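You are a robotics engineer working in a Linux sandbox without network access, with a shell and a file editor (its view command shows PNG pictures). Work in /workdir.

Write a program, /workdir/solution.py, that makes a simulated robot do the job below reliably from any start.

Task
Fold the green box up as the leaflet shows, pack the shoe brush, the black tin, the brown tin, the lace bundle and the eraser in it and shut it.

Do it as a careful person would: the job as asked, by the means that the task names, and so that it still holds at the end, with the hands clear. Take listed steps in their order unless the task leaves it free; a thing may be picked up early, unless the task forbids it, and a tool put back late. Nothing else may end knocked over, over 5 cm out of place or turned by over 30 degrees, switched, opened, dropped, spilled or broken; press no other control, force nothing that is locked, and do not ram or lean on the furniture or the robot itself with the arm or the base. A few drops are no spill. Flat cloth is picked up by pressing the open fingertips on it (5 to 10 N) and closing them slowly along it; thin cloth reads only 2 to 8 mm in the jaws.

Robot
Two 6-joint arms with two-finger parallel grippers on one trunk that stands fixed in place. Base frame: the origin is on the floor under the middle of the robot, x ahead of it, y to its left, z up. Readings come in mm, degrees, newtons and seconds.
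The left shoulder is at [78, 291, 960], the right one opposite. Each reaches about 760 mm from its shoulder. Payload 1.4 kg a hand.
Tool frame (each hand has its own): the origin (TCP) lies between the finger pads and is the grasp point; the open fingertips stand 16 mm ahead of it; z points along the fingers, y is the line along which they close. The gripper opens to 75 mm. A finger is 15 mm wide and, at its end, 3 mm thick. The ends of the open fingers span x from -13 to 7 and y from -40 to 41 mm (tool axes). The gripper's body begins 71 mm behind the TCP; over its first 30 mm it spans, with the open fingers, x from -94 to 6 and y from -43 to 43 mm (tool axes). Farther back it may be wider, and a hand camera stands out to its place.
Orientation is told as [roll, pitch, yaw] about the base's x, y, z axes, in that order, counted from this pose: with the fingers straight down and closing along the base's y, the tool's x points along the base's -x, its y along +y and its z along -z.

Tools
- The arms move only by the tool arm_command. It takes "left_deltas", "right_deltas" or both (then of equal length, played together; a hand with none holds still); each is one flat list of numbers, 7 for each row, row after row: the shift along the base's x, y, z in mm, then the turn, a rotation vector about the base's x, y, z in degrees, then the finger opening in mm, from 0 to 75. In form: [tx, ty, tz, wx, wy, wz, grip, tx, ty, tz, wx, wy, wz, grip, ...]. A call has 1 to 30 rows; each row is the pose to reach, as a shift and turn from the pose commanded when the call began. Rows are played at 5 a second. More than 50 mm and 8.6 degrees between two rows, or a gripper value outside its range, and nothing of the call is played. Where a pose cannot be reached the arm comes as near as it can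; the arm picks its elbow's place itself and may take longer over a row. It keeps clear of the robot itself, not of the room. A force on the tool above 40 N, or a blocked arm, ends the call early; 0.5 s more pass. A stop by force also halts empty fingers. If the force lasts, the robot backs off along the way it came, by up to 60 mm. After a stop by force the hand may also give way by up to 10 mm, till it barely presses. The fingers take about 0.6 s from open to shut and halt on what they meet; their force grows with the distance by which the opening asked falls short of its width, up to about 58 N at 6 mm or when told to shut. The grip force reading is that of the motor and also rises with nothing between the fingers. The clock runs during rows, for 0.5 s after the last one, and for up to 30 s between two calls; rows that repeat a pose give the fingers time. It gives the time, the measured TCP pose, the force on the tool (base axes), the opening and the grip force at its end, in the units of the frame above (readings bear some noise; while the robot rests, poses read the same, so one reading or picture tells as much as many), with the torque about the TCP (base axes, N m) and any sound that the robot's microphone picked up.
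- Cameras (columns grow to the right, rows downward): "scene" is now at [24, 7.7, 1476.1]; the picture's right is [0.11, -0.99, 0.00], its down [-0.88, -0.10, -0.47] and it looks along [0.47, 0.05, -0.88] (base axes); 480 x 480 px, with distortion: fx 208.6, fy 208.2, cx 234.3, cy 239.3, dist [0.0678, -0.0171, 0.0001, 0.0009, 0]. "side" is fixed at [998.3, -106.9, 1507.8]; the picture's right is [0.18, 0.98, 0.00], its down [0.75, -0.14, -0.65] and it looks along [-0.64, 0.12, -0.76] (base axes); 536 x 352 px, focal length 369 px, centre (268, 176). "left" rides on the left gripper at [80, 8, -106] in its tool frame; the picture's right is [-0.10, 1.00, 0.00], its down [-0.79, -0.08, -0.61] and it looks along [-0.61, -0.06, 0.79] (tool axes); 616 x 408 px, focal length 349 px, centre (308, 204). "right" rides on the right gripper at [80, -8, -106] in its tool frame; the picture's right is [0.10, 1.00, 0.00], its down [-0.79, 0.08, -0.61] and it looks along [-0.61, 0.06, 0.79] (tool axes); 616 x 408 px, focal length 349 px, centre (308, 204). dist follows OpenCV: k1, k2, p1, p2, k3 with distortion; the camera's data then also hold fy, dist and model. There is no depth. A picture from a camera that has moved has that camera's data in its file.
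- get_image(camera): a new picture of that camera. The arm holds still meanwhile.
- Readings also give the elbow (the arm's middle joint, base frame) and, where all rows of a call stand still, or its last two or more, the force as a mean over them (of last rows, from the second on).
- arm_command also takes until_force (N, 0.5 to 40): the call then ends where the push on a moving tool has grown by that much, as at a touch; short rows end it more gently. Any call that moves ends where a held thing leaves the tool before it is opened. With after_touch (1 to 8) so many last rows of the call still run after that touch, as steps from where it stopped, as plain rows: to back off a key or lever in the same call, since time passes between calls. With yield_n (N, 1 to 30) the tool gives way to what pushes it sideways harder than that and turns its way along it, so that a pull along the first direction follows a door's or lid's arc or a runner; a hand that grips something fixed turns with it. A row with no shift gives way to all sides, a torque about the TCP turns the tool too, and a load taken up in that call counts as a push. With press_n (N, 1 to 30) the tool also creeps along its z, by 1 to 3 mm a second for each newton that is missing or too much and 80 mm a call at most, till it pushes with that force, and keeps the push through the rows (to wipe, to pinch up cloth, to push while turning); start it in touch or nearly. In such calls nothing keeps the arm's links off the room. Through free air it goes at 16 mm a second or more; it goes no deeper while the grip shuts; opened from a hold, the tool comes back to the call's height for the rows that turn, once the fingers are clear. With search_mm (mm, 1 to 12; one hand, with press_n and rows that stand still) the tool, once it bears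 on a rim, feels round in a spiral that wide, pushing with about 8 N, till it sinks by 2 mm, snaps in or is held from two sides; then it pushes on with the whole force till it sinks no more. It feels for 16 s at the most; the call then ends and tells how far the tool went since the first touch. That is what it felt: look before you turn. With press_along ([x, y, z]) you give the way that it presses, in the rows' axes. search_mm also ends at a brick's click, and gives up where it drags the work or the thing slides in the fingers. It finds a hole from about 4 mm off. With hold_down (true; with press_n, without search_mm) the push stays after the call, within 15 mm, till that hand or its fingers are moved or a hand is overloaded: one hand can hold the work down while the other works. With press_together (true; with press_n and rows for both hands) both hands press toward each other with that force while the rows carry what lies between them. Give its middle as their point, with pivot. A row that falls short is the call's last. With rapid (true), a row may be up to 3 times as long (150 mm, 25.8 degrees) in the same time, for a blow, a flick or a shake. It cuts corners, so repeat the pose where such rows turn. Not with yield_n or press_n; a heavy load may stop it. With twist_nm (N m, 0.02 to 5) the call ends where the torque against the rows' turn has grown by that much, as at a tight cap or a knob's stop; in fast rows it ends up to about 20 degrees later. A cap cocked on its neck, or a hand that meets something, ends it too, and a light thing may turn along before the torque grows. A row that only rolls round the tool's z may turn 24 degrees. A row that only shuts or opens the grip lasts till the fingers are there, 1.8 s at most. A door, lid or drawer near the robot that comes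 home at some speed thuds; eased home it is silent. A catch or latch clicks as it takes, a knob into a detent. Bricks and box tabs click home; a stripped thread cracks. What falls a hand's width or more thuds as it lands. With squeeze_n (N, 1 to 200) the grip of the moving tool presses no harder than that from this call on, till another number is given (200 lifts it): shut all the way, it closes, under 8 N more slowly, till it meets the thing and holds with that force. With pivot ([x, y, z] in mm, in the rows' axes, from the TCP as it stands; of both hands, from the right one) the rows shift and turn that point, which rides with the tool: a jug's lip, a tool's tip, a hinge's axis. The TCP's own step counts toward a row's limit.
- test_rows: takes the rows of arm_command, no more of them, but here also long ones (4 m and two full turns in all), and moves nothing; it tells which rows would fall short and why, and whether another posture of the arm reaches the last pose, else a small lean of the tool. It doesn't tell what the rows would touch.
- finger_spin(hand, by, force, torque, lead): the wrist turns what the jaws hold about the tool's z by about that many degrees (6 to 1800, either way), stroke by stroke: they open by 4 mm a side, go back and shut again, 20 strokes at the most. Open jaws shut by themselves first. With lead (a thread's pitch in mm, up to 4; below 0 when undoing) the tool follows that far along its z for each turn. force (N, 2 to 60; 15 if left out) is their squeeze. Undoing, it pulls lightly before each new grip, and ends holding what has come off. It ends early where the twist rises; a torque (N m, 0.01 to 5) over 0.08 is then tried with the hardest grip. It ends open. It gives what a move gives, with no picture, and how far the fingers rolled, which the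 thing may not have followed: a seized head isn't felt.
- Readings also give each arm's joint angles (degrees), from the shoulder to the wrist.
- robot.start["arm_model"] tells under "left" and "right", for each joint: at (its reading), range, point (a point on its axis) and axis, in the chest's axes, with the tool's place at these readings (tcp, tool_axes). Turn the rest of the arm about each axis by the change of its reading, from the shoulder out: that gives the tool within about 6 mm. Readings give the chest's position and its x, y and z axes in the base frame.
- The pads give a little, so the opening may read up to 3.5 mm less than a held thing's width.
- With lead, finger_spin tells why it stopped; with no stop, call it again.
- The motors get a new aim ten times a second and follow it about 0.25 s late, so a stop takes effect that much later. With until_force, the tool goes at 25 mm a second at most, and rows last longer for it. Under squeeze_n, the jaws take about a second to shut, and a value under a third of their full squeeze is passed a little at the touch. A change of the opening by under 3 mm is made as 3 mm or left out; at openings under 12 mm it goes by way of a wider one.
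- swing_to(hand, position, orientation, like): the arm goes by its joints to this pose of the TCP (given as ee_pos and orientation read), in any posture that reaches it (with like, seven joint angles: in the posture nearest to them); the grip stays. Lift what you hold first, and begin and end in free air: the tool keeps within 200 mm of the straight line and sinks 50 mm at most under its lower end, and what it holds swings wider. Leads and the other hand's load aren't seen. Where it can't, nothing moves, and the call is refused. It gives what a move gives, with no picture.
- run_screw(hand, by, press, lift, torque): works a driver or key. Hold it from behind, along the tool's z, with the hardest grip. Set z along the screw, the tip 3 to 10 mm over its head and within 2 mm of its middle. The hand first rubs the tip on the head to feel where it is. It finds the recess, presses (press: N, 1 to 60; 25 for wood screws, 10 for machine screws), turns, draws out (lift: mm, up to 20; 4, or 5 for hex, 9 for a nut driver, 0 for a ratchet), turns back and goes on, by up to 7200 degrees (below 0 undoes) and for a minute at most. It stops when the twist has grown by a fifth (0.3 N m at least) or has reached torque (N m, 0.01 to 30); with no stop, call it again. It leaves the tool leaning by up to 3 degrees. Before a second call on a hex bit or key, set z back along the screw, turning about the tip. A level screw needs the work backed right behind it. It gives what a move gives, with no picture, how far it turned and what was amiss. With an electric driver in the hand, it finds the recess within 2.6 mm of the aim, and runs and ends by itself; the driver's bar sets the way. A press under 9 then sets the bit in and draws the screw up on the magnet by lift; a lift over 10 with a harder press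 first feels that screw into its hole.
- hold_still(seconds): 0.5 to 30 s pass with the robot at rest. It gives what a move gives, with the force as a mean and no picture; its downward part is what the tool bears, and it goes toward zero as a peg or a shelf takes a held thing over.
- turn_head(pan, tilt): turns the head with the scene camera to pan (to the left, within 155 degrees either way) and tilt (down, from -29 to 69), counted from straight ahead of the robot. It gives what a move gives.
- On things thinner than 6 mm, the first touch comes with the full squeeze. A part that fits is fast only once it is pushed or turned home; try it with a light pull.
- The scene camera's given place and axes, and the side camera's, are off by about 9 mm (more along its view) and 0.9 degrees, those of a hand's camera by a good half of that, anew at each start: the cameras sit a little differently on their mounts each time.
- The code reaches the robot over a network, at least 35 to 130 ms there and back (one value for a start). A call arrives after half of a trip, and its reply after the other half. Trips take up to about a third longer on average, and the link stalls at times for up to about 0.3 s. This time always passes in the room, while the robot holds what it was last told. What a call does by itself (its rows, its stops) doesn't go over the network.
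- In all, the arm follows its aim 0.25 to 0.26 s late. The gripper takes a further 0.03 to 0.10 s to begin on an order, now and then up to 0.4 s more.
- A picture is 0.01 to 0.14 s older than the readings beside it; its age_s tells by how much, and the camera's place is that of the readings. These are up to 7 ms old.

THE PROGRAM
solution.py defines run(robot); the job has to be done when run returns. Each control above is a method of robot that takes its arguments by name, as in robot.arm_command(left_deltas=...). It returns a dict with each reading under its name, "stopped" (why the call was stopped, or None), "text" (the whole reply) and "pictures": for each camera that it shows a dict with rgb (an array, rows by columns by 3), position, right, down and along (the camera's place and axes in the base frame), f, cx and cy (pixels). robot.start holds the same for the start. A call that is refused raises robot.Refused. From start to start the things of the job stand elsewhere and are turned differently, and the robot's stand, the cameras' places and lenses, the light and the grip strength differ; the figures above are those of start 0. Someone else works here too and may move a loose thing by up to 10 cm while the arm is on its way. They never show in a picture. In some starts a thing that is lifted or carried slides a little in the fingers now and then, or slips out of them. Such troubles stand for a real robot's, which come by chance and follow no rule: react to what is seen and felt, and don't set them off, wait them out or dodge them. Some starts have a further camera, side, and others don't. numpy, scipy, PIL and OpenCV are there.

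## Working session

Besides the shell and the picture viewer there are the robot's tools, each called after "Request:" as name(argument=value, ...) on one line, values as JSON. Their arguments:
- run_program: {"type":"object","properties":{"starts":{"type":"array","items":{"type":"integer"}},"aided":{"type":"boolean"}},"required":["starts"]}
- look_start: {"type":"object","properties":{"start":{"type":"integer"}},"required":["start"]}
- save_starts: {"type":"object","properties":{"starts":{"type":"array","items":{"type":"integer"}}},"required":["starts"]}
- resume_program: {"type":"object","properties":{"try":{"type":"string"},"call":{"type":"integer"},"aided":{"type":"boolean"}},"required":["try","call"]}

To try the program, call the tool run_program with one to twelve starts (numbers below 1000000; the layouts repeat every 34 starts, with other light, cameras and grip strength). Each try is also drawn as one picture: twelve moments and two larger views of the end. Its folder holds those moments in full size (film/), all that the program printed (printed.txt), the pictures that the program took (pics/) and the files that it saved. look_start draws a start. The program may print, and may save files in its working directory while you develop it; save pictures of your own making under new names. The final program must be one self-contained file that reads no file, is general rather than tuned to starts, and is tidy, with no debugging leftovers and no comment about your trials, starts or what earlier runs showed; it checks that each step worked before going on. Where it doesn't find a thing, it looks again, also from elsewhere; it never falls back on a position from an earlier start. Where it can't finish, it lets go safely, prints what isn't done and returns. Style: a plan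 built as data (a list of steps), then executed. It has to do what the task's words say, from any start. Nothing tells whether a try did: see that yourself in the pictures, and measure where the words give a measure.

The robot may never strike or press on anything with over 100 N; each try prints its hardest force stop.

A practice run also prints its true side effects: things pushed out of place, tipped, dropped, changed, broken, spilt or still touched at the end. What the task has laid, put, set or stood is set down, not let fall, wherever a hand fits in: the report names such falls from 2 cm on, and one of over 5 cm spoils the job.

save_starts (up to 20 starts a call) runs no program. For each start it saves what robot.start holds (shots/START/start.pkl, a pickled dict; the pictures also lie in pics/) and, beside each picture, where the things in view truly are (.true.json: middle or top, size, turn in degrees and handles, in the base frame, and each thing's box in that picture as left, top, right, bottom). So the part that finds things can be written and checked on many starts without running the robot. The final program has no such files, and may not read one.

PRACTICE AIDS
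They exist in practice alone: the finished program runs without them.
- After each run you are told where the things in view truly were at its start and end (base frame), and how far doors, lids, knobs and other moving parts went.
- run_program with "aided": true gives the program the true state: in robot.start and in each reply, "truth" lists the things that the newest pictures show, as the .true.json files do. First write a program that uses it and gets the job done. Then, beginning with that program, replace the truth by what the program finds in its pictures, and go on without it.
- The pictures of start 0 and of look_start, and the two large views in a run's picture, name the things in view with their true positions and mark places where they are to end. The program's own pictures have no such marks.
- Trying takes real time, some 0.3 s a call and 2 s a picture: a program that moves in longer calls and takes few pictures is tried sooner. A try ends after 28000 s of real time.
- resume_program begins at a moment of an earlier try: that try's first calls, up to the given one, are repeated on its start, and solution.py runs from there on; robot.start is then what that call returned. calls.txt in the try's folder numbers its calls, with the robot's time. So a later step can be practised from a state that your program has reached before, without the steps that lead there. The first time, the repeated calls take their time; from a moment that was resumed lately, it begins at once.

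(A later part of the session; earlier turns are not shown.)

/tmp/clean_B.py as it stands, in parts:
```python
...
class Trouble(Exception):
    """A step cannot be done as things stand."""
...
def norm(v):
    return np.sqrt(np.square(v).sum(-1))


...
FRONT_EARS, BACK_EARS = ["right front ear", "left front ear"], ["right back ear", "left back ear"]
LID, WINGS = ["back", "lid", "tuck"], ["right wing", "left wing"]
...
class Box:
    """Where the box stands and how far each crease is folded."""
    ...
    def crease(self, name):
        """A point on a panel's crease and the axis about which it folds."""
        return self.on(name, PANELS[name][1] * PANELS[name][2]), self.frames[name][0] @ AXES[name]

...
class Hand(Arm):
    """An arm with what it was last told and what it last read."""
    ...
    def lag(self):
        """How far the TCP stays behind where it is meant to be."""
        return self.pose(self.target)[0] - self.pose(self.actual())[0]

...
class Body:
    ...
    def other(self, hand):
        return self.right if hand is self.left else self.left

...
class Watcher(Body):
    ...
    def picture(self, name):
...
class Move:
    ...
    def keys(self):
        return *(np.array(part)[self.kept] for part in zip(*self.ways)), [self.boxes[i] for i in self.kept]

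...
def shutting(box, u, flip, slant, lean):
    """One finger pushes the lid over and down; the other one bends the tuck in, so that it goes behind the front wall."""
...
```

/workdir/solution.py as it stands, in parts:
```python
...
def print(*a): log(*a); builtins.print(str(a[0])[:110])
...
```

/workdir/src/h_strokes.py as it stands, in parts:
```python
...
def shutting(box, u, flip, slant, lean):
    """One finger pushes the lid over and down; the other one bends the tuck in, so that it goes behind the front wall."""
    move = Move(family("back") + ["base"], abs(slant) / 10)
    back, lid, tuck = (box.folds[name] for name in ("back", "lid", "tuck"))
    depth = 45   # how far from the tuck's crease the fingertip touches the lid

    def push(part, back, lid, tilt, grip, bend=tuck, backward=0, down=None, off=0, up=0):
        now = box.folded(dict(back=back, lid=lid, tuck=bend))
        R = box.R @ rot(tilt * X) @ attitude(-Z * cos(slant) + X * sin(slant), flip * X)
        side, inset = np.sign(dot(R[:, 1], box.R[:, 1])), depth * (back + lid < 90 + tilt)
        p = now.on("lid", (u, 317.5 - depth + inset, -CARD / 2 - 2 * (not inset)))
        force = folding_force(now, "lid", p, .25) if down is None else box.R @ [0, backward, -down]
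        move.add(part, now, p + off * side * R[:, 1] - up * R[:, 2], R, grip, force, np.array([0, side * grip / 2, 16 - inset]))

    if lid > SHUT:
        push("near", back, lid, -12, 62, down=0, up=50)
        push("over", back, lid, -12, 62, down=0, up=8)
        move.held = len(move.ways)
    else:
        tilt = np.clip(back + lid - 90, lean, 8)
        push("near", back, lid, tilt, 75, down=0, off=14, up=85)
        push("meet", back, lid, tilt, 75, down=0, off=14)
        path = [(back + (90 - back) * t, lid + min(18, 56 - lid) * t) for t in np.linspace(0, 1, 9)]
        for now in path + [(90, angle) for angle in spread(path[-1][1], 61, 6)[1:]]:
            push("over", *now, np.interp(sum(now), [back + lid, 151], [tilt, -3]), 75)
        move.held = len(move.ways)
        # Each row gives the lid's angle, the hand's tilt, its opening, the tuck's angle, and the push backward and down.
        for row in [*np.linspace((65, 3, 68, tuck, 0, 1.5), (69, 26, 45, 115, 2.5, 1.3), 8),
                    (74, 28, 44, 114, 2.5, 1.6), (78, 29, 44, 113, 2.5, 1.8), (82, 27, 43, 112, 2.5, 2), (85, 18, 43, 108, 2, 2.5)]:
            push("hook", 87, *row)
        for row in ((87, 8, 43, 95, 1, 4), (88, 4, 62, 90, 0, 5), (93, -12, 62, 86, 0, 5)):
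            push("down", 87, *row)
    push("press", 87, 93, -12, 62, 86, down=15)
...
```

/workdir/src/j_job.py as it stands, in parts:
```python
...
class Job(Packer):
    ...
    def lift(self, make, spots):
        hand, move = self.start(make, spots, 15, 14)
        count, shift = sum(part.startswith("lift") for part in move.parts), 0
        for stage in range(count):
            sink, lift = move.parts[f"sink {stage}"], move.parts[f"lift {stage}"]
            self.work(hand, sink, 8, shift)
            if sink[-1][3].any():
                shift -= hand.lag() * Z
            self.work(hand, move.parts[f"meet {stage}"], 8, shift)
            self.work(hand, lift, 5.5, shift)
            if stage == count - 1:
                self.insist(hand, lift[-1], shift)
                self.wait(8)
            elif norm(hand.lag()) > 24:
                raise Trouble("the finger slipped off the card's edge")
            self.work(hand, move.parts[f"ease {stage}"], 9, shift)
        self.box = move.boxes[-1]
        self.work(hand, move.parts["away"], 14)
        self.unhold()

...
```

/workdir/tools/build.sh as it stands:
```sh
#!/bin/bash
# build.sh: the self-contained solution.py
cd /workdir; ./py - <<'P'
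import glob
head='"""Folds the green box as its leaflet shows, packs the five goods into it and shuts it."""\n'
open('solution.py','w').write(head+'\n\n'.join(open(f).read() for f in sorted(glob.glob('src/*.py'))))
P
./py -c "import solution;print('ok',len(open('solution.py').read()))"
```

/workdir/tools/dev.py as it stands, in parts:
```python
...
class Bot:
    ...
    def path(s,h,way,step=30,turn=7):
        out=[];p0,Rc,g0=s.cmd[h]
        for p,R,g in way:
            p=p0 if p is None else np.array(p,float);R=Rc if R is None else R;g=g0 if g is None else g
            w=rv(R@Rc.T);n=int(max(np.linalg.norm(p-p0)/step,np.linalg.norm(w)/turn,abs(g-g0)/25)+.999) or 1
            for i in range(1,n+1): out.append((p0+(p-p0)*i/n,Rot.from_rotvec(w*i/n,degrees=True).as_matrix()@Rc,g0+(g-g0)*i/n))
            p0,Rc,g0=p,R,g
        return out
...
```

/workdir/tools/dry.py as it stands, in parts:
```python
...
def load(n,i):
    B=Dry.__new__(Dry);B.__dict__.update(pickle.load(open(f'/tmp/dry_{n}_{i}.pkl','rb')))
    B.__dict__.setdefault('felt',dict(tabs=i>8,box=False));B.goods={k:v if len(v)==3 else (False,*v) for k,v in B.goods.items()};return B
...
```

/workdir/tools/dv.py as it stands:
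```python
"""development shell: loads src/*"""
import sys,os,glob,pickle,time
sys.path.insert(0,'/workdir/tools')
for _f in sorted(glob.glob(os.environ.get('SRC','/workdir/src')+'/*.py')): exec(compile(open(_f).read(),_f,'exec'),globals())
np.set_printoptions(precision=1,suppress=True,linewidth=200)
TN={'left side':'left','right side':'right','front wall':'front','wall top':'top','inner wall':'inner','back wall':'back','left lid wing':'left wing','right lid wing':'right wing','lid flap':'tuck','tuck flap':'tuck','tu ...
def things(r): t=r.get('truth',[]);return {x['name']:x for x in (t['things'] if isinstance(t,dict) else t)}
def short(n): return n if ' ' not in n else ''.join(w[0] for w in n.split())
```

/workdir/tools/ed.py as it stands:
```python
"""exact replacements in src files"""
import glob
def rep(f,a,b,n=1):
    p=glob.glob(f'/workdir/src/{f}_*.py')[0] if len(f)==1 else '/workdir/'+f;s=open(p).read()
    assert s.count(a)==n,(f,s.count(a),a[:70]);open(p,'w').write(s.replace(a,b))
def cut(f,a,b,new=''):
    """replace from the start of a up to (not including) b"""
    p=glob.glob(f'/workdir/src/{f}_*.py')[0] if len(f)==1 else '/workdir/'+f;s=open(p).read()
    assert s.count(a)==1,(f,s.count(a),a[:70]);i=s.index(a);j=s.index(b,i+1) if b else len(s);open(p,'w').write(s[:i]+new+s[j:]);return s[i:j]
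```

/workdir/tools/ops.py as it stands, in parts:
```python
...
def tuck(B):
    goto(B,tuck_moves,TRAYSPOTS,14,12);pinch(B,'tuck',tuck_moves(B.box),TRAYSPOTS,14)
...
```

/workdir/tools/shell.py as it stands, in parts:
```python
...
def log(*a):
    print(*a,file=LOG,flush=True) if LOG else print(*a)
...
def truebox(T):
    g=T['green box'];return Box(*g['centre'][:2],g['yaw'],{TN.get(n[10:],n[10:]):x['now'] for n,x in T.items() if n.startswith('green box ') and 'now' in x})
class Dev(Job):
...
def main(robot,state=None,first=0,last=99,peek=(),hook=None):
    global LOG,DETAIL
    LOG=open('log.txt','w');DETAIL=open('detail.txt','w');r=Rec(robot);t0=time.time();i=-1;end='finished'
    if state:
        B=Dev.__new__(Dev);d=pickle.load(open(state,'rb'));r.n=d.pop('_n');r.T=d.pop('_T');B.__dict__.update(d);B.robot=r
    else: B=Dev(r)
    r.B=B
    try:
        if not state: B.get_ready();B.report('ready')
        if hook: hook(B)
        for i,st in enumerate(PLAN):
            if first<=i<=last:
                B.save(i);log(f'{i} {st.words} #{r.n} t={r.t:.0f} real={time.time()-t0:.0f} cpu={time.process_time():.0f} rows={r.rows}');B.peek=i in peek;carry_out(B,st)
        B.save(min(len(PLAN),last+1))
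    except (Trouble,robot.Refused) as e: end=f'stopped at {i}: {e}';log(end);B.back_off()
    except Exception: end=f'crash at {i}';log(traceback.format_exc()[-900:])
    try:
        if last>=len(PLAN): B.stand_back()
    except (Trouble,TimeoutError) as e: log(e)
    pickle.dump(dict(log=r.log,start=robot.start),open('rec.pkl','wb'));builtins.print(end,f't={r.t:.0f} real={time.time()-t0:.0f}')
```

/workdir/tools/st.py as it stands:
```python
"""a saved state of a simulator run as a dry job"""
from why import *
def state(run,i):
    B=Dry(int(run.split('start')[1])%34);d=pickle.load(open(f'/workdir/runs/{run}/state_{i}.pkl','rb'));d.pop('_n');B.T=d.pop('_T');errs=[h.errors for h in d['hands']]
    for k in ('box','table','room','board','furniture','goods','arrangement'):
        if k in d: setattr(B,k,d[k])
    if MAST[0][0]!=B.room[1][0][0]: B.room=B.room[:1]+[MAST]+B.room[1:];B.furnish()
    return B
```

View /tmp/m.png

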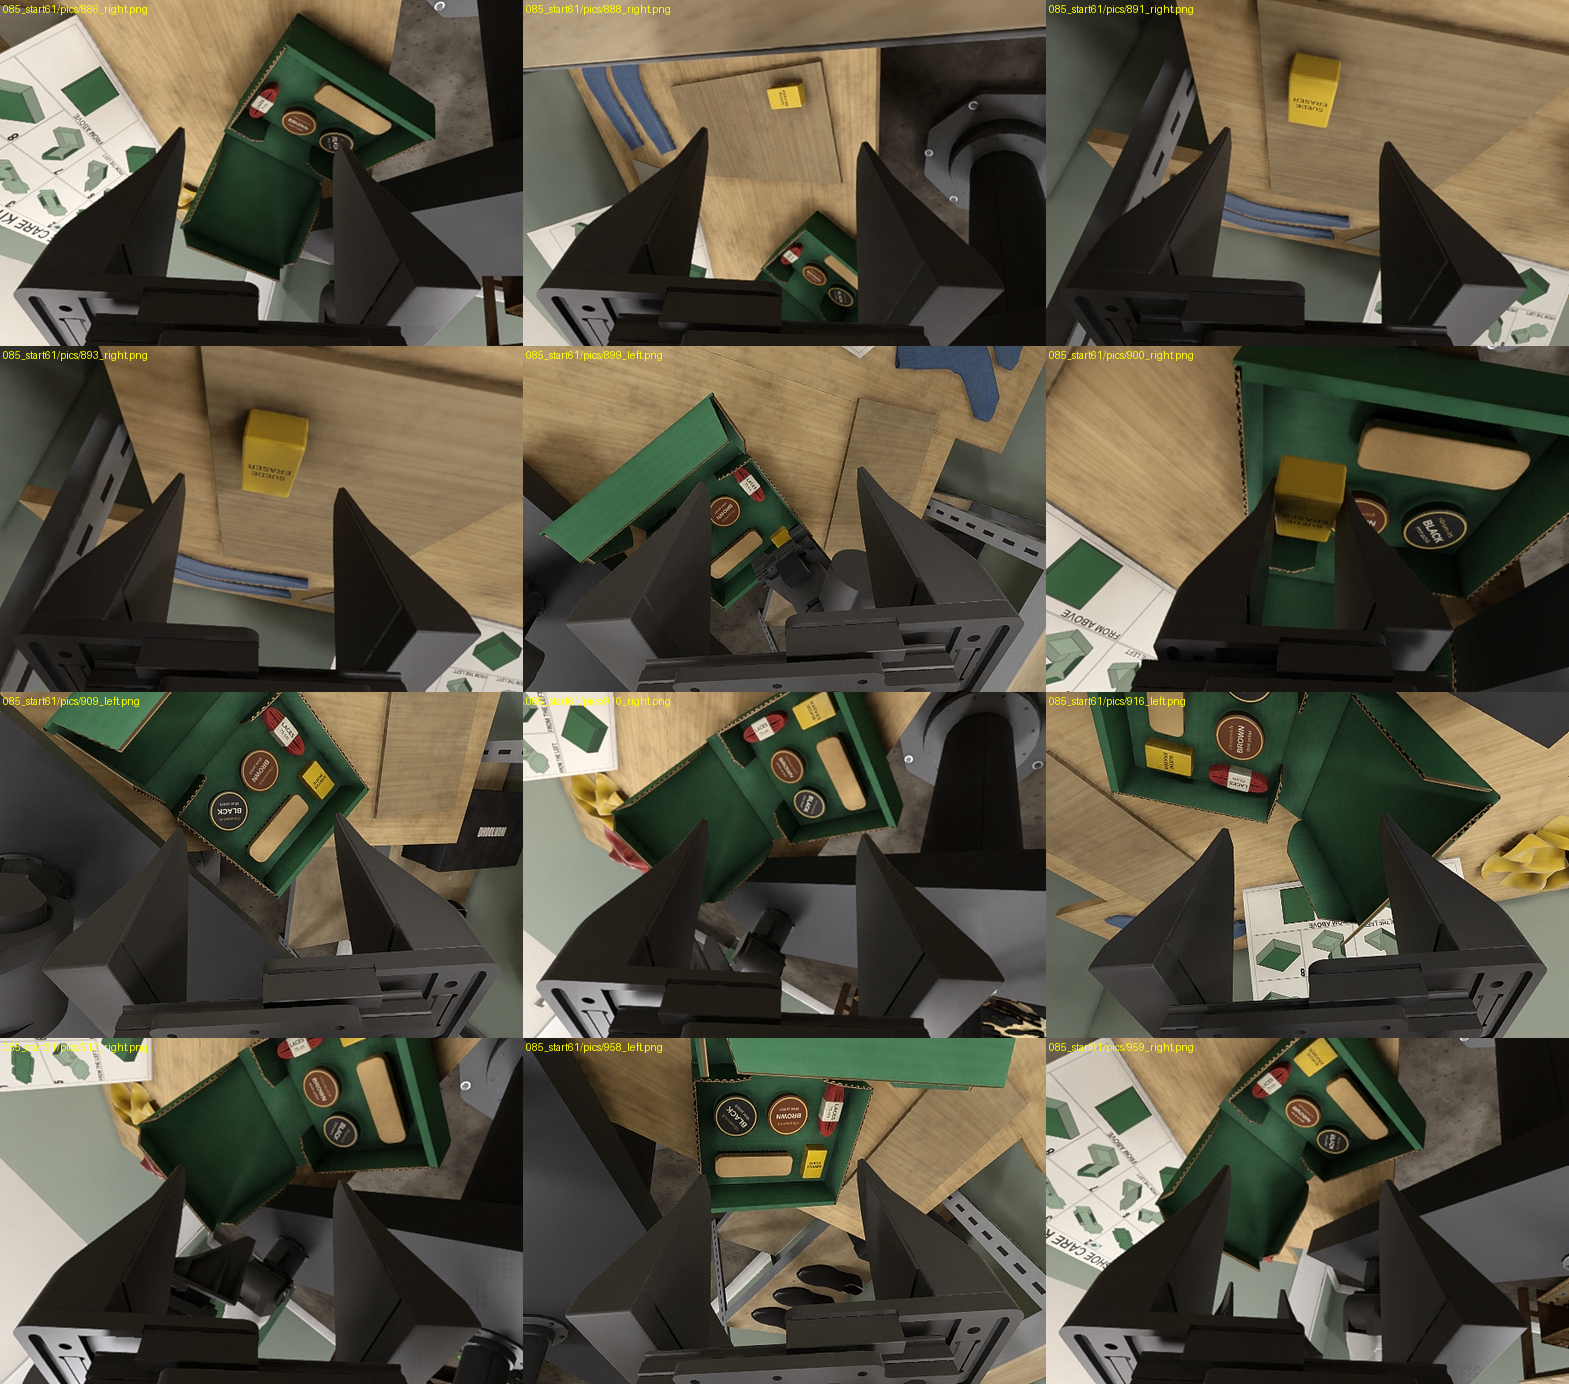

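View /tmp/m2.png

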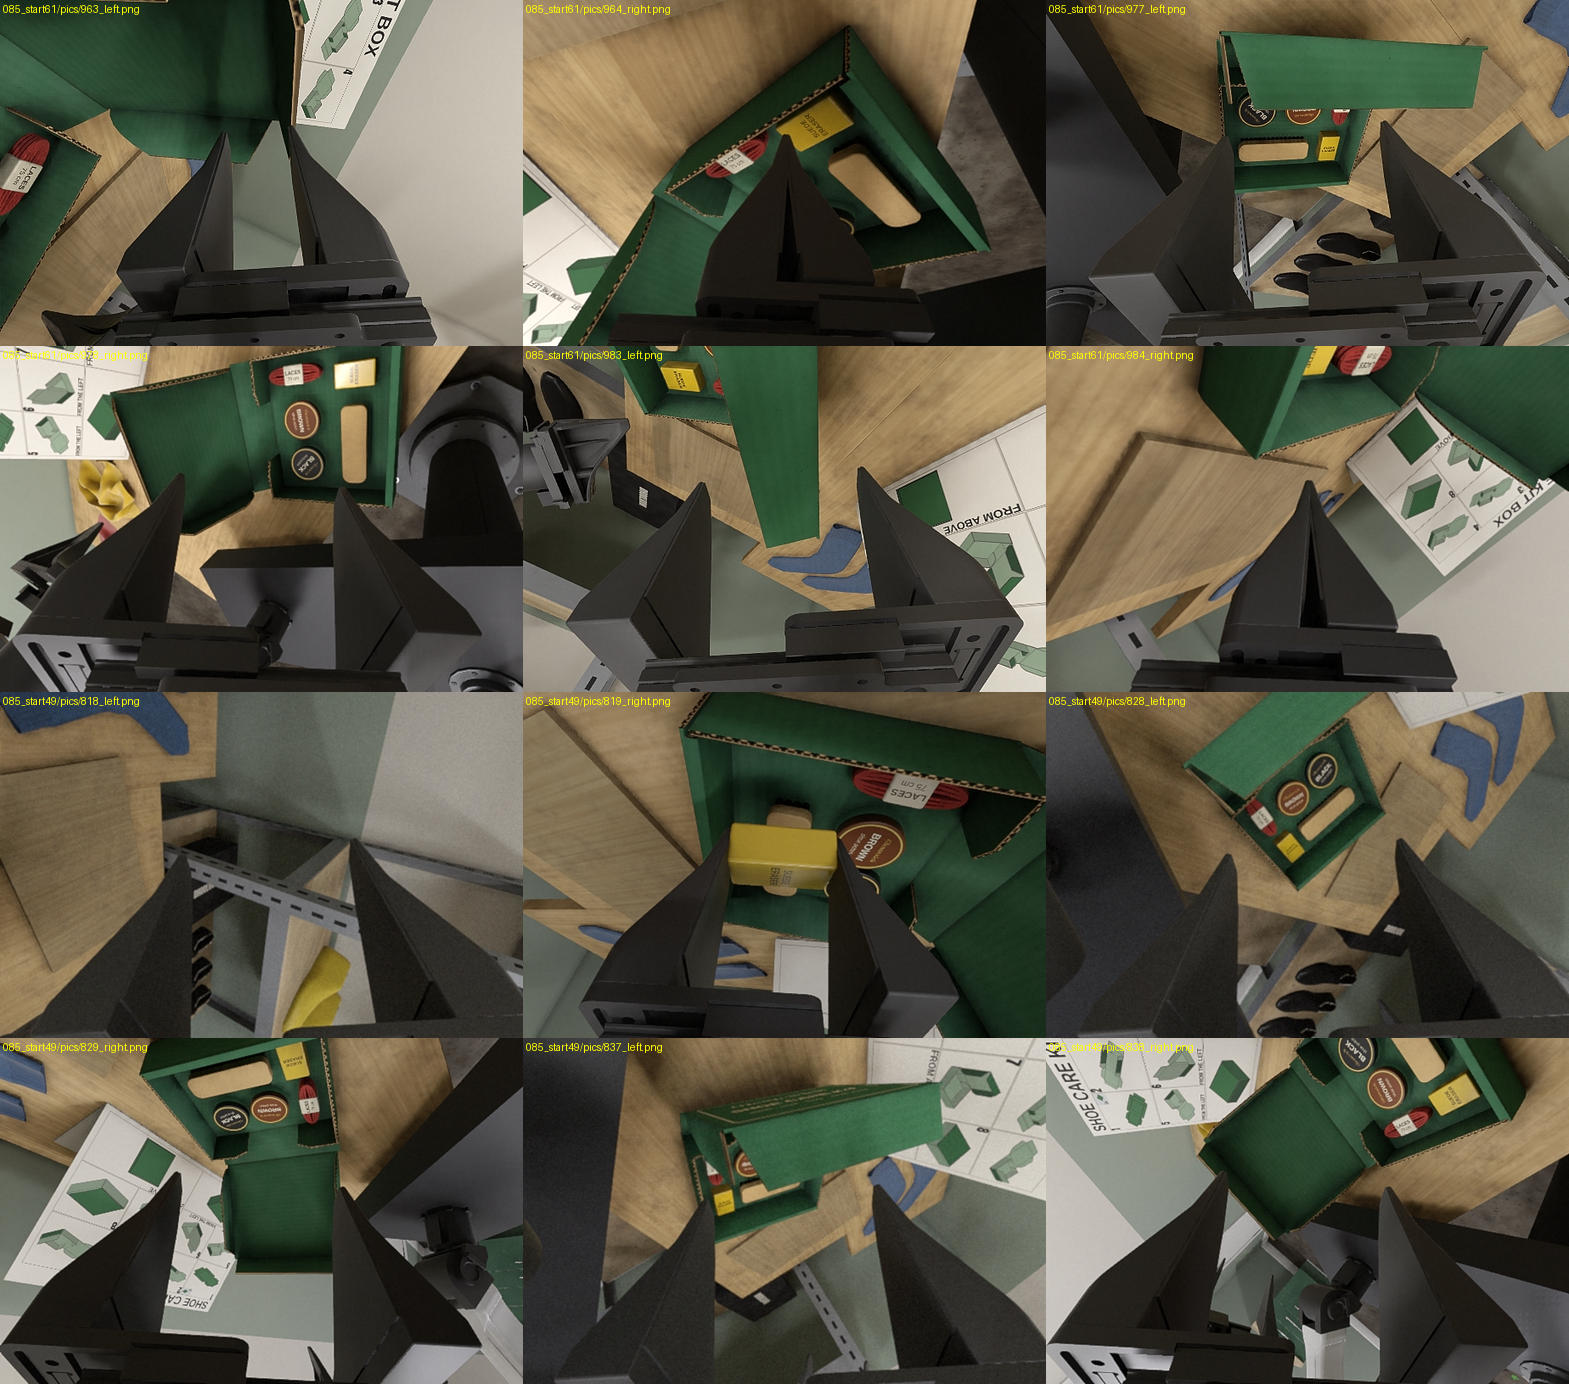

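```bash
cd /workdir; for d in $(ls -d runs/07[4-9]* runs/08[0-3]*); do echo "$d $(stat -c '%w' $d | cut -c12-19) $(stat -c '%y' $d/printed.txt | cut -c12-19) $(head -c 150 $d/calls.txt | head -1 | cut -c1-80) | $(wc -l < $d/calls.txt) | $(tail -1 $d/printed.txt | cut -c1-50) | $(head -1 $d/log.txt | cut -c1-50)"; done 2>&1 | tail -32; grep -n "def pinching" -B1 -A32 src/h_strokes.py; grep -n "def settled" -A5 src/*.py
```

```text
runs/081_start0 15:38:14 15:46:33 1 3.4 s arm_command | 202 | stopped at -1: could not get ready t=401 real=498 | getting ready: the blank was not seen well, or has
runs/081_start1 15:38:41 16:20:28 1 3.4 s arm_command | 887 | finished t=1714 real=2506 |   #78 see 0.95 p23 [345. 188.  59.] e [-16.   2.  
runs/081_start12 15:38:40 16:16:13 1 3.8 s arm_command | 692 | stopped at 15: could not pack the shoe brush t=148 |   #69 see 0.94 p23 [339.  81.  39.] e [-6.  3.  0.
runs/081_start17 15:38:13 16:27:55 1 3.8 s arm_command | 1037 | stopped at 16: could not pack the black tin t=2019 |   #72 see 0.95 p23 [313. 106.  23.] e [-7. -3.  0.
runs/081_start24 15:38:44 16:09:43 1 2.8 s arm_command | 633 | stopped at 8: could not roll the front wall over i |   #84 see 0.96 p23 [309. 225.  40.] e [-0.  2. -1.
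runs/081_start4 15:38:12 16:21:53 1 3.7 s arm_command | 849 | finished t=1740 real=2619 |   #79 see 0.95 p23 [360. 150.  46.] e [-6.  4.  0.
runs/081_start5 15:38:14 16:04:11 1 3.4 s arm_command | 530 | stopped at 9: could not fold the left back ear in  |   #76 see 0.93 p21 [292. 162.  47.] e [-3. -2.  0.
runs/081_start7 15:38:40 16:31:48 1 3.4 s arm_command | 1042 | finished t=2062 real=3186 |   #75 see 0.94 p23 [278. 148.  39.] e [ 4. -3. -0.
runs/082_start0 17:46:09 18:49:06 1 3.4 s arm_command | 1049 | finished t=2176 real=3776 |   #87 see 0.96 p25 [334. 229.  37.] e [-10.   5.  
runs/082_start10 17:45:29 18:33:18 1 3.6 s arm_command | 784 | finished t=1638 real=2868 |   #78 see 0.95 p25 [316. 124.  35.] e [-2.  7.  0.
runs/082_start12 17:46:01 18:40:55 1 3.9 s arm_command | 880 | finished t=1914 real=3293 |   #80 see 0.94 p25 [338.  81.  39.] e [-5.  3.  1.
runs/082_start14 17:46:06 18:33:55 1 4.2 s arm_command | 852 | stopped at 15: could not pack the shoe brush t=174 |   #74 see 0.97 p25 [451. -56.   8.] e [-5.  0. -0.
runs/082_start17 17:44:55 18:41:48 1 3.8 s arm_command | 918 | finished t=1885 real=3412 |   #73 see 0.95 p25 [313. 106.  23.] e [-8. -3.  0.
runs/082_start2 17:44:56 18:35:45 1 3.4 s arm_command | 801 | finished t=1691 real=3048 |   #83 see 0.93 p25 [299. 164.  66.] e [-4.  2.  0.
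runs/082_start20 17:45:30 18:49:17 1 3.0 s arm_command | 943 | crash at 20 t=2029 real=3827 |   #80 see 0.93 p25 [303. 166.  43.] e [-3.  3. -0.
runs/082_start24 17:44:56 18:48:27 1 2.8 s arm_command | 1039 | crash at 20 t=2107 real=3810 |   #92 see 0.96 p25 [308. 224.  40.] e [-1.  3. -1.
runs/082_start29 17:45:32 18:26:58 1 2.8 s arm_command | 649 | crash at 12 t=1434 real=2486 |   #79 see 0.95 p25 [270. 227.  37.] e [-3.  3. -1.
runs/082_start5 17:44:55 18:32:11 1 3.4 s arm_command | 712 | stopped at 12: could not fold the right wing in t= |   #84 see 0.93 p25 [292. 162.  47.] e [-3. -2.  0.
runs/082_start7 17:45:31 18:48:58 1 3.4 s arm_command | 1034 | crash at 20 t=2180 real=3806 |   #85 see 0.94 p25 [278. 148.  39.] e [ 4. -3. -0.
runs/082_start8 17:46:07 18:49:28 1 2.6 s arm_command | 1038 | crash at 19 t=2204 real=3800 |   #84 see 0.95 p25 [257. 241.  38.] e [-1.  2. -0.
runs/083_start0 19:14:35 19:56:56 1 3.4 s arm_command | 615 | stopped at 8: could not roll the front wall over i |   #88 see 0.96 p25 [335. 230.  37.] e [-10.   4.  
runs/083_start14 19:13:45 20:05:53 1 4.2 s arm_command | 866 | finished t=1743 real=3126 |   #79 see 0.97 p25 [451. -56.   8.] e [-5.  1. -0.
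runs/083_start20 19:13:18 20:22:06 1 3.0 s arm_command | 1062 | stopped at 20: could not shut the lid t=2145 real= |   #77 see 0.92 p25 [303. 167.  43.] e [-2.  2. -0.
runs/083_start24 19:13:18 20:23:20 1 2.8 s arm_command | 1136 | crash at 20 t=2207 real=4201 |   #87 see 0.96 p25 [309. 225.  40.] e [-1.  2. -1.
runs/083_start26 19:13:18 20:23:21 1 3.4 s arm_command | 1131 | crash at 20 t=2261 real=4201 |   #88 see 0.94 p25 [326. 155.  67.] e [-6. -1. -1.
runs/083_start29 19:13:53 20:17:34 1 2.8 s arm_command | 1052 | finished t=2174 real=3820 |   #77 see 0.95 p25 [270. 227.  37.] e [-3.  3. -1.
runs/083_start30 19:13:50 20:06:29 1 3.4 s arm_command | 852 | finished t=1773 real=3157 |   #86 see 0.93 p25 [315. 129.  47.] e [-4.  0.  0.
runs/083_start33 19:14:27 20:19:00 1 3.8 s arm_command | 1078 | stopped at 20: could not shut the lid t=2216 real= |   #79 see 0.93 p25 [287. 140.  52.] e [-5. -6.  0.
runs/083_start5 19:13:16 20:00:18 1 3.5 s arm_command | 638 | stopped at 12: could not fold the right wing in t= |   #83 see 0.93 p25 [292. 162.  47.] e [-2. -3.  0.
runs/083_start6 19:13:49 20:23:53 1 3.0 s arm_command | 1258 | finished t=2442 real=4203 |   #86 see 0.95 p25 [278. 280.  46.] e [-4.  1.  0.
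runs/083_start7 19:14:31 20:24:40 1 3.4 s arm_command | 1112 | crash at 20 t=2276 real=4207 |   #84 see 0.94 p25 [277. 148.  39.] e [ 5. -3. -0.
runs/083_start8 19:14:30 20:12:16 1 2.7 s arm_command | 928 | finished t=2009 real=3464 |   #82 see 0.95 p25 [257. 241.  38.] e [-1.  1. -0.
122-@stroke
123:def pinching(box, name, spot, heading, flip, top, steady, brushes=()):
124-    """The fingers pinch a panel at a spot, pointing along a heading in its plane, and turn it about its crease.
125-
126-    Meanwhile the other creases stand as in `steady`, and the fingers may brush some other panels.
127-    """
128-    heading, spot = np.array([cos(heading), sin(heading), 0]), np.array([*spot, 0])
129-    relative = attitude(heading, flip * cross(Z, heading))
130-    move = Move([name, *brushes], max(146 - top, 0) / 5, .45 if name == "tuck" and top < 125 else 1)
131-
132-    def add(part, now, grip, load=0., back=0):
133-        p, moment = now.on(name, spot - back * heading), load * resistance(box, name, now.folds[name])
134-        move.add(part, now, p, now.frames[name][0] @ relative, grip, tip=8 * Z, moment=moment * now.crease(name)[1])
135-
136-    add("near", box, 30, back=45)
137-    add("meet", box, 30)
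138-    add("shut", box, 0)
139-    folded = box.folded({**steady, name: top})
140-    rest = box.folded({**{other: min(box.folds[other], angle + 14) for other, angle in steady.items()}, name: settled(top)})
141-    for now in morph(box, folded, 8):
142-        add("fold", now, 0, 1)
143-    for now in morph(folded, rest, 10)[1:]:
144-        add("ease", now, 0, .8 * (now.folds[name] - settled(top)) / (top - settled(top)))
145-    add("open", move.boxes[-1], 20)
146-    add("away", move.boxes[-1], 20, back=45)
147-    return move
148-
149-
150-@stroke
151-def sweeping(box, name, lean, toward, roll, top):
152-    """Shut fingers push an upright ear round. Pushed at its top, a side's first ear would dig into the flat panel below."""
153-    side, out = PANELS[name][:2]
154-    R, spot = box.R @ leaning(lean, toward, roll), np.array([PANELS[side][1][0] * 128, out[1] * 128, -CARD / 2])
155-    move, start, rest = Move([name], lean / 20, .65), box.folds[name], settled(top)
src/h_strokes.py:6:def settled(angle):
src/h_strokes.py-7-    """The angle to which a crease springs back after it was held at this one."""
src/h_strokes.py-8-    return np.interp(angle, [0, 13, 15.5, 20, 42, 64, 95, 146, 180], [0, .5, 1.4, 4.5, 18.5, 33, 55, 86.7, 107])
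src/h_strokes.py-9-
src/h_strokes.py-10-
src/h_strokes.py-11-def morph(a, b, step):
```

```bash
cd /workdir && cat >> tools/shell.py <<'E'
def revive(path):
    """a state that the self-contained development build saved"""
    d=pickle.load(open(path,'rb'))
    if '_tried' not in d: return d
    def hand(x): h=Hand.__new__(Hand);h.__dict__.update({k:v for k,v in x.items() if k!='_class'});return h
    d['hands']=d['left'],d['right']=tuple(map(hand,d['hands']));b=d['box'];d['box']=Box(b['x'],b['y'],b['yaw'],b['folds'])
    d.update(tried=collections.Counter(d.pop('_tried')),hold=None,_T={});return d
E
sed -i "s/d=pickle.load(open(state,'rb'))/d=revive(state)/" tools/shell.py
sed -i "s/d=pickle.load(open(f'\/workdir\/runs\/{run}\/state_{i}.pkl','rb'))/d=revive(f'\/workdir\/runs\/{run}\/state_{i}.pkl')/; s/^from why import \*/from why import *\nfrom shell import revive/" tools/st.py
cat > tools/t.py <<'E'
from shell import *
for s in (37,43,45,49,52,55,56,57,59,61,62,65):
    print(s,*[[round(revive(f'/workdir/runs/085_start{s}/state_{i}.pkl')['box'].folds[n]) for n in ('back','lid','tuck','left wing','right wing','left back ear','right back ear')] for i in (12,20)],revive(f'/workdir/runs/085_start{s}/state_20.pkl')['_n'])
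E
./py tools/t.py; sed -n 874,880p runs/085_start61/calls.txt; grep -h "swinging" runs/085*/log.txt | cut -c1-90;  grep -h "pinching, tuck" runs/085_start{37,43,45,52,55,56,57,59,62,65}/log.txt | cut -c1-90
```

```text
37 [47, 30, 1, -1, -1, 85, 88] [31, 25, 74, 96, 95, 84, 88] 816
43 [46, 31, 0, -1, -1, 84, 84] [35, 29, 75, 94, 96, 86, 85] 808
45 [46, 32, 0, 0, 1, 86, 85] [27, 31, 71, 94, 94, 86, 83] 738
49 [47, 31, 4, 0, -1, 86, 85] [33, 31, 67, 93, 94, 85, 87] 798
52 [47, 29, 1, -1, -1, 87, 85] [31, 30, 70, 94, 95, 86, 84] 832
55 [44, 34, 1, 0, 1, 84, 89] [35, 29, 76, 95, 94, 84, 88] 919
56 [46, 32, 2, 1, -1, 86, 85] [32, 31, 75, 95, 95, 88, 86] 837
57 [46, 31, 1, -1, 0, 89, 83] [34, 33, 73, 95, 95, 88, 84] 764
59 [45, 17, 1, -2, -1, 87, 86] [36, 20, 74, 96, 93, 87, 86] 732
61 [46, 32, 2, 1, 0, 88, 88] [37, 30, 72, 95, 94, 87, 85] 876
62 [46, 32, 1, 0, 0, 86, 87] [33, 30, 74, 94, 93, 89, 85] 792
65 [45, 34, 1, 0, 1, 87, 90] [37, 26, 75, 95, 92, 87, 88] 875
874 1827.9 s get_image
875 1830.6 s arm_command
876 1830.7 s get_image
877 1836.8 s arm_command
878 1838.2 s arm_command
879 1838.3 s get_image
880 1838.4 s get_image
  go r19 [swinging, tuck, (0, 362), 1, -20, -20, 60] (array([-101.5,  -60. ]), 415)
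  go l18 [swinging, tuck, (0, 362), -1, 20, -20, 60] (array([101.5, -60. ]), 487)
  go l20 [swinging, tuck, (60, 362), -1, 20, -20, 60] (array([-101.5,  -60. ]), 474)
  go l18 [swinging, tuck, (0, 362), -1, 20, -20, 60] (array([101.5, -60. ]), 487)
  go l16 [swinging, tuck, (-60, 362), -1, 20, -20, 60] (array([101.5, -60. ]), 330)
  go l12 [swinging, tuck, (-60, 362), -1, 0, -20, 60] (array([101.5, -60. ]), 486)
  go l16 [swinging, tuck, (-60, 362), -1, 20, -20, 60] (array([101.5, -60. ]), 487)
  go l20 [swinging, tuck, (-60, 362), -1, 20, -20, 60] (array([101.5, -60. ]), 499)
  go l14 [swinging, tuck, (-60, 362), -1, 0, -20, 40] (array([101.5, -60. ]), 487)
  go l17 [swinging, tuck, (0, 362), -1, 20, -20, 60] (array([-101.5,  -60. ]), 487)
  go l17 [swinging, tuck, (-60, 362), -1, 20, -20, 60] (array([101.5, -60. ]), 487)
  go l17 [swinging, tuck, (0, 362), -1, 20, -20, 60] (array([-101.5,  -60. ]), 329)
  go r26 [pinching, tuck, (0, 345), -130, 1, 130, {back: 24}] (array([  0., -35.]), 255)
  go l18 [pinching, tuck, (40, 345), -70, -1, 130, {back: 24}] (array([-101.5,  -60. ]), 1
  go l25 [pinching, tuck, (0, 345), -50, -1, 130, {back: 24}] (array([-101.5,  -60. ]), 31
  go r26 [pinching, tuck, (0, 345), -50, -1, 130, {back: 24}] (array([101.5,  20. ]), 268)
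  go r24 [pinching, tuck, (0, 345), -50, -1, 130, {back: 24}] (array([101.5,  20. ]), 570)
  go r18 [pinching, tuck, (0, 345), -50, -1, 130, {back: 24}] (array([101.5,  20. ]), 571)
  go r23 [pinching, tuck, (0, 345), -50, -1, 130, {back: 24}] (array([101.5,  20. ]), 570)
  go l13 [pinching, tuck, (0, 345), -50, -1, 130, {back: 24}] (array([ 45., -35.]), 44)
  go l21 [pinching, tuck, (0, 345), -50, -1, 130, {back: 24}] (array([-101.5,  -60. ]), 31
  go r21 [pinching, tuck, (0, 345), -50, -1, 130, {back: 24}] (array([101.5, -60. ]), 426)
```

```bash
cd /workdir && cat > tools/t.py <<'E'
from ed import *
rep('h','''    """One finger pushes the lid over and down; the other one bends the tuck in, so that it goes behind the front wall."""
''','''    """One finger pushes the lid over and down; the other one bends the tuck in, so that it goes behind the front wall.

    At first the finger also strokes the lid toward the tuck. That draws the back wall up before the wings come down on its ears.
    """
''')
rep('h','''    depth = 45   # how far from the tuck's crease the fingertip touches the lid

    def push(part, back, lid, tilt, grip, bend=tuck, backward=0, down=None, off=0, up=0):
''','''
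    def push(part, back, lid, tilt, grip, bend=tuck, backward=0, down=None, off=0, up=0, depth=45):
        """The fingertip touches the lid at that depth below the tuck's crease."""
''')
rep('h','''        push("near", back, lid, tilt, 75, down=0, off=14, up=85)
        push("meet", back, lid, tilt, 75, down=0, off=14)
''','''        push("near", back, lid, tilt, 75, down=0, off=14, up=85)
        push("meet", back, lid, tilt, 75, down=0, off=14, depth=52)
''')
rep('h','''np.interp(sum(now), [back + lid, 151], [tilt, -3]), 75)''','''np.interp(sum(now), [back + lid, 151], [tilt, -3]), 75,
                 depth=np.interp(sum(now), [back + lid, 142], [52, 26]))''')
rep('j','''            if norm(hand.lag()) > 24:
                raise Trouble("the lid does not''','''            if norm(hand.lag()) > 24 or "hook" in parts and hand.lag()[2] < -9:
                raise Trouble("the lid does not''')
E
./py tools/t.py; cat > solution.py <<'E'
import sys;sys.path.insert(0,'/workdir/tools')
from shell import *
_work=Dev.work
def work(s,h,w,*a,**k):
    if s.peek and len(w)>10 and 'squeeze_n' not in k:
        for i in range(0,len(w),2):
            s.peek=False;_work(s,h,w[i:i+2],*a,**k);s.peek=True
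            s.picture(s.other(h).name);s.picture('scene');t=truebox(s.robot.T)
            log(f'    piece {i} #{s.robot.n} p{len(s.robot.log)} lag',(h.lag()@t.R).round(1),f'g{h.opening:.1f}/{s.reply[h.name+"_grip_force"]:.1f}',t.where.round(),*[f'{short(n)}={t.folds[n]:.0f}' for n in LID+WINGS+BACK_EARS if n in [TN.get(x[10:],x[10:]) for x in s.robot.fresh]]);s.robot.fresh={}
    else: _work(s,h,w,*a,**k)
Dev.work=work
import dv;dv.ATTEMPTS=2
def run(robot): main(robot,'/workdir/runs/085_start61/state_20.pkl',first=20,peek=(20,))
E
cat > tools/t2.py <<'E'
from st import *
B=state('085_start61',20);B.felt=dict(tabs=True,box=False);B.clicks=1
go(27,B,[20])
import solution
B=Dev.__new__(Dev) if 0 else None
d=revive('/workdir/runs/085_start61/state_20.pkl');print(d.keys(),d['left'].target,d['box'].folds['lid'])
E
timeout 120 ./py tools/t2.py
```

```text
20: l16 | cpu 1 rows 194 MB 186
dict_keys(['reply', 'hands', 'left', 'right', 'furniture', 'box', 'carrying', 'clicks', 'head', 'random', 'goods', 'board', 'woods', 'felt', 'table', 'head_place', 'room', 'arrangement', '_n', 'tried', 'hold', '_T']) [ -14.  -103.3   91.4   87.4   -4.1   75.5] 29.926282930172334
```

Request:
resume_program(try="085_start61", call=876, aided=true)

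```text
start 61: the program ran to its end; ended at 1937 s after 58 calls; force stops 0; side effects: none; picture: runs/086_start61/film.png
truly, at the start (base frame, mm): green box middle [357.0, 279.0, 741.0], turned 64.0 degrees; shoe brush middle [596.0, 60.0, 760.0], turned -39.0 degrees; green box inside top [355.0, 280.0, 743.0], turned 64.0 degrees; black tin middle [621.0, 162.0, 759.0], turned -39.0 degrees; brown tin middle [691.0, 105.0, 759.0], turned -39.0 degrees; lace bundle middle [502.0, 8.0, 758.0], turned -39.0 degrees; eraser middle [578.0, -54.0, 759.0], turned -39.0 degrees; green box left side middle [301.0, 164.0, 741.0], turned to 0.0 degrees (shut 90.0, open 0.0); green box back wall middle [250.0, 331.0, 741.0], turned to -0.0 degrees (shut 90.0, open 0.0); green box left back ear middle [195.0, 215.0, 741.0], turned to 0.0 degrees (shut 90.0, open 0.0); yellow left-foot shoe last middle [501.0, -557.0, 1074.0], turned 141.0 degrees; green box front wall middle [463.0, 227.0, 741.0], turned to -0.0 degrees (shut 90.0, open 0.0); green box left front ear middle [406.0, 112.0, 741.0], turned to -0.0 degrees (shut 90.0, open 0.0); green box wall top middle [490.0, 214.0, 741.0], turned to -0.0 degrees (shut 90.0, open 0.0); green box right side middle [413.0, 394.0, 741.0], turned to 0.0 degrees (shut 90.0, open 0.0); green box inner wall middle [516.0, 201.0, 741.0], turned to -0.0 degrees (shut 90.0, open 0.0)
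truly, at the end (base frame, mm): green box middle [301.0, 179.0, 741.0], turned 4.0 degrees; shoe brush middle [278.0, 139.0, 754.0], turned -176.0 degrees; green box inside top [300.0, 181.0, 743.0], turned 4.0 degrees; black tin middle [245.0, 210.0, 753.0], turned 137.0 degrees; brown tin middle [312.0, 217.0, 753.0], turned -172.0 degrees; lace bundle middle [372.0, 228.0, 752.0], turned -86.0 degrees; eraser middle [370.0, 145.0, 753.0], turned 4.0 degrees; green box left back ear middle [222.0, 262.0, 768.0], turned to 89.5 degrees (shut 90.0, open 0.0); green box back wall middle [294.0, 271.0, 768.0], turned to 87.8 degrees (shut 90.0, open 0.0); green box right back ear middle [366.0, 272.0, 768.0], turned to 89.5 degrees (shut 90.0, open 0.0); green box lid middle [300.0, 186.0, 791.0], turned to 94.4 degrees (shut 90.0, open 0.0); green box left lid wing middle [205.0, 176.0, 770.0], turned to 94.2 degrees (shut 90.0, open 0.0); yellow right-foot shoe last middle [593.0, -465.0, 1074.0], turned 144.0 degrees; green box left side middle [200.0, 172.0, 768.0], turned to 90.7 degrees (shut 90.0, open 0.0); green box right lid wing middle [396.0, 190.0, 770.0], turned to 92.3 degrees (shut 90.0, open 0.0); green box right side middle [402.0, 186.0, 768.0], turned to 89.8 degrees (shut 90.0, open 0.0)
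truly, parts that move: green box left side turns from 90 (shut) to 0 (open) degrees: 0 at the start, 0 to 150.8 on the way, 90.7 at the end; green box back wall turns from 90 (shut) to 0 (open) degrees: -0 at the start, -1.2 to 87.8 on the way, 87.8 at the end; green box left back ear turns from 90 (shut) to 0 (open) degrees: 0 at the start, -20.4 to 149.7 on the way, 89.5 at the end; green box front wall turns from 90 (shut) to 0 (open) degrees: -0 at the start, -0.1 to 91.1 on the way, 89.5 at the end; green box left front ear turns from 90 (shut) to 0 (open) degrees: -0 at the start, -44.6 to 139.6 on the way, 89.6 at the end; green box wall top turns from 90 (shut) to 0 (open) degrees: -0 at the start, -0.7 to 95.8 on the way, 88.3 at the end; green box right side turns from 90 (shut) to 0 (open) degrees: 0 at the start, 0 to 155.4 on the way, 89.8 at the end; green box inner wall turns from 90 (shut) to 0 (open) degrees: -0 at the start, -2.6 to 109.8 on the way, 90.9 at the end
finished t=1937 real=234
```

```bash
cd /workdir; cat runs/086_start61/log.txt | cut -c1-170
```

```text
20 shut the lid #876 t=1831 real=0 cpu=2 rows=0
  #882 see 0.89 p3 ~2.2 ~0.8 [301. 165.   6.] e [13. -1.  1.] tuck=72-3 lw=94-1 rfe=0+90 rw=93-2 
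   miss shoe  p3
   spot black p3 [11. -0.] 0
   spot brown p3 [ 9. -2.] 0
   spot lace  p3 [10.  1.] 0
   spot erase p3 [11.  0.] 1
   spot shoe  p4 [10.  0.] 2
  go l12 [shutting, -50, -1, 0, -5] (array([ 90., -89.]), 486)
    piece 0 #899 p10 lag [-0.5  3.5 -0.9] g74.7/0.1 [301. 165.   6.] lid=32 tuck=76 lw=94 lbe=88
    piece 2 #902 p12 lag [-1.2  5.9 -2. ] g74.7/0.5 [301. 165.   6.] lid=34 tuck=72 rw=93 lw=94
    piece 4 #905 p14 lag [-2.1  6.4 -1.6] g74.7/0.1 [301. 165.   6.] lid=39 tuck=72 rw=93 lw=94
    piece 6 #908 p16 lag [-3.9  6.3  0.8] g74.7/0.4 [301. 165.   6.] lid=45 tuck=72 rw=93 lw=94
    piece 8 #911 p18 lag [-2.6  3.4  1.2] g74.7/0.1 [301. 165.   6.] lid=52 tuck=72 rw=93 lw=94
    piece 10 #914 p20 lag [-1.6  1.8  2.1] g74.7/0.1 [301. 165.   6.] lid=62 tuck=72 rw=93 lw=94
    #919 l lag [ 1.9 -8.4  0.6] g43.2
    #921 l lag [ 2.1 -5.7  5.1] g62.1 lid=93 tuck=87
    #923 l lag [ 1.7 -7.3  5.3] g62.1
    #926 l lag [-0.5  0.8 -2.1] g62.1
  #931 see 0.87 p27 ~1.7 ~1.9 [301. 179.   4.] e [16. -7.  1.] back=88-4 lid=94+3 tuck=85-13 
```

```bash
cd /workdir && cat > tools/t.py <<'E'
from ed import *
rep('h','down=0, off=14, depth=52)','down=0, off=14)')
rep('h','[back + lid, 142], [52, 26]','[back + lid, 142], [45, 24]')
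E
./py tools/t.py; cat > solution.py <<'E'
import sys;sys.path.insert(0,'/workdir/tools')
from shell import *
import dv;dv.ATTEMPTS=1
dv.shut_moves=lambda box:[shutting(box,50,-1,15,-20)]
def run(robot): main(robot,'/workdir/runs/085_start61/state_20.pkl',first=20,last=20)
E
./py -c "import solution"; cat > tools/t2.py <<'E'
from st import *
for s in sys.argv[1:]:
    B=state(f'085_start{s}',20);B.felt=dict(tabs=True,box=False);B.clicks=1
    print(s,end=' ');go(int(s)%34,B,[20])
E
(timeout 200 ./py tools/t2.py 61 49 37 43 45 52 55 56 57 59 62 65 > /tmp/shutdry.txt 2>&1 &)
```

```text
(no output)
```

Request:
resume_program(try="085_start61", call=876, aided=true)

```text
start 61: the program ran to its end; ended at 1933 s after 48 calls; force stops 0; side effects: none; picture: runs/087_start61/film.png
truly, at the start (base frame, mm): green box middle [357.0, 279.0, 741.0], turned 64.0 degrees; shoe brush middle [596.0, 60.0, 760.0], turned -39.0 degrees; green box inside top [355.0, 280.0, 743.0], turned 64.0 degrees; black tin middle [621.0, 162.0, 759.0], turned -39.0 degrees; brown tin middle [691.0, 105.0, 759.0], turned -39.0 degrees; lace bundle middle [502.0, 8.0, 758.0], turned -39.0 degrees; eraser middle [578.0, -54.0, 759.0], turned -39.0 degrees; green box left side middle [301.0, 164.0, 741.0], turned to 0.0 degrees (shut 90.0, open 0.0); green box back wall middle [250.0, 331.0, 741.0], turned to -0.0 degrees (shut 90.0, open 0.0); green box left back ear middle [195.0, 215.0, 741.0], turned to 0.0 degrees (shut 90.0, open 0.0); yellow left-foot shoe last middle [501.0, -557.0, 1074.0], turned 141.0 degrees; green box front wall middle [463.0, 227.0, 741.0], turned to -0.0 degrees (shut 90.0, open 0.0); green box left front ear middle [406.0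, 112.0, 741.0], turned to -0.0 degrees (shut 90.0, open 0.0); green box wall top middle [490.0, 214.0, 741.0], turned to -0.0 degrees (shut 90.0, open 0.0); green box right side middle [413.0, 394.0, 741.0], turned to 0.0 degrees (shut 90.0, open 0.0); green box inner wall middle [516.0, 201.0, 741.0], turned to -0.0 degrees (shut 90.0, open 0.0)
truly, at the end (base frame, mm): green box middle [419.0, 259.0, 741.0], turned 13.0 degrees; shoe brush middle [403.0, 218.0, 754.0], turned -167.0 degrees; green box inside top [418.0, 261.0, 743.0], turned 13.0 degrees; green box wall top middle [438.0, 173.0, 795.0], turned to 88.4 degrees (shut 90.0, open 0.0); green box left back ear middle [329.0, 330.0, 768.0], turned to 89.5 degrees (shut 90.0, open 0.0); green box front wall middle [439.0, 170.0, 768.0], turned to 89.5 degrees (shut 90.0, open 0.0); green box inner wall middle [438.0, 177.0, 769.0], turned to 90.8 degrees (shut 90.0, open 0.0); green box lid flap middle [437.0, 181.0, 771.0], turned to 87.0 degrees (shut 90.0, open 0.0); green box left lid wing middle [325.0, 242.0, 773.0], turned to 94.1 degrees (shut 90.0, open 0.0); green box back wall middle [398.0, 350.0, 768.0], turned to 87.6 degrees (shut 90.0, open 0.0); green box left side middle [320.0, 237.0, 768.0], turned to 90.7 degrees (shut 90.0, open 0.0); green box lid middle [417.0, 266.0, 794.0], turned to 92.8 degrees (shut 90.0, open 0.0); goods board middle [593.0, 56.0, 744.0], turned -39.0 degrees; green box right side middle [518.0, 282.0, 768.0], turned to 89.6 degrees (shut 90.0, open 0.0); box leaflet middle [593.0, 514.0, 873.0], turned -54.0 degrees
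truly, parts that move: green box left side turns from 90 (shut) to 0 (open) degrees: 0 at the start, 0 to 90.7 on the way, 90.7 at the end; green box back wall turns from 90 (shut) to 0 (open) degrees: -0 at the start, -0 to 87.6 on the way, 87.6 at the end; green box left back ear turns from 90 (shut) to 0 (open) degrees: 0 at the start, 0 to 89.5 on the way, 89.5 at the end; green box front wall turns from 90 (shut) to 0 (open) degrees: -0 at the start, -0 to 89.5 on the way, 89.5 at the end; green box left front ear turns from 90 (shut) to 0 (open) degrees: -0 at the start, -0 to -0 on the way, -0 at the end; green box wall top turns from 90 (shut) to 0 (open) degrees: -0 at the start, -0 to 88.4 on the way, 88.4 at the end; green box right side turns from 90 (shut) to 0 (open) degrees: 0 at the start, 0 to 89.9 on the way, 89.6 at the end; green box inner wall turns from 90 (shut) to 0 (open) degrees: -0 at the start, -0 to 90.8 on the way, 90.8 at the end
finished t=1933 real=217
```

```bash
cd /workdir; cat runs/087_start61/log.txt | grep -v spot | cut -c1-170; grep -- "-1.7\]" runs/087_start61/detail.txt | cut -c1-60; cat /tmp/shutdry.txt
```

```text
20 shut the lid #876 t=1831 real=0 cpu=1 rows=0
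  #881 see 0.91 p3 ~2.1 ~0.8 [301. 165.   6.] e [13. -1.  1.] tuck=72-3 lw=94-2 rfe=0+90 rw=93-2 
   miss shoe  p3
  shift [117.  97.   6.]
  go l25 [carrying, right, -40, -15, 1] None
  go l23 [shutting, 50, -1, 15, -20] (array([-90., -89.]), 486)
  #924 see 0.95 p17 ~1.6 ~1.6 [419. 259.  13.] e [13. -1.  0.] back=88-1 lid=93+1 lw=94+8 
61 20: l16 | cpu 1 rows 194 MB 187
49 20: l23 | cpu 1 rows 190 MB 187
37 20: >109,14,-59 l30 l16 | cpu 8 rows 287 MB 187
43 20: l24 | cpu 1 rows 197 MB 187
45 20: >-62,-32,-22 l30 l24 | cpu 4 rows 274 MB 187
52 20: >-62,-6,-70 l30 l23 | cpu 7 rows 288 MB 187
55 20: l23 | cpu 1 rows 206 MB 187
56 20: l24 | cpu 1 rows 211 MB 187
57 20: >-95,63,-42 l30 l23 | cpu 6 rows 307 MB 187
59 20: >40,104,9 r30 l24 | cpu 7 rows 267 MB 202
62 20: l24 | cpu 1 rows 197 MB 202
65 20: l22 | cpu 1 rows 196 MB 202
```

```bash
cd /workdir && tools/build.sh && cp solution.py /tmp/clean_C.py && cp solution.py tools/clean_C.txt && sed 's/time.time(), 6000/time.time(), 5000/' tools/tail.txt >> solution.py && ./py -c "import solution;print(solution.CAP)"
```

```text
ok 151700
5000
```

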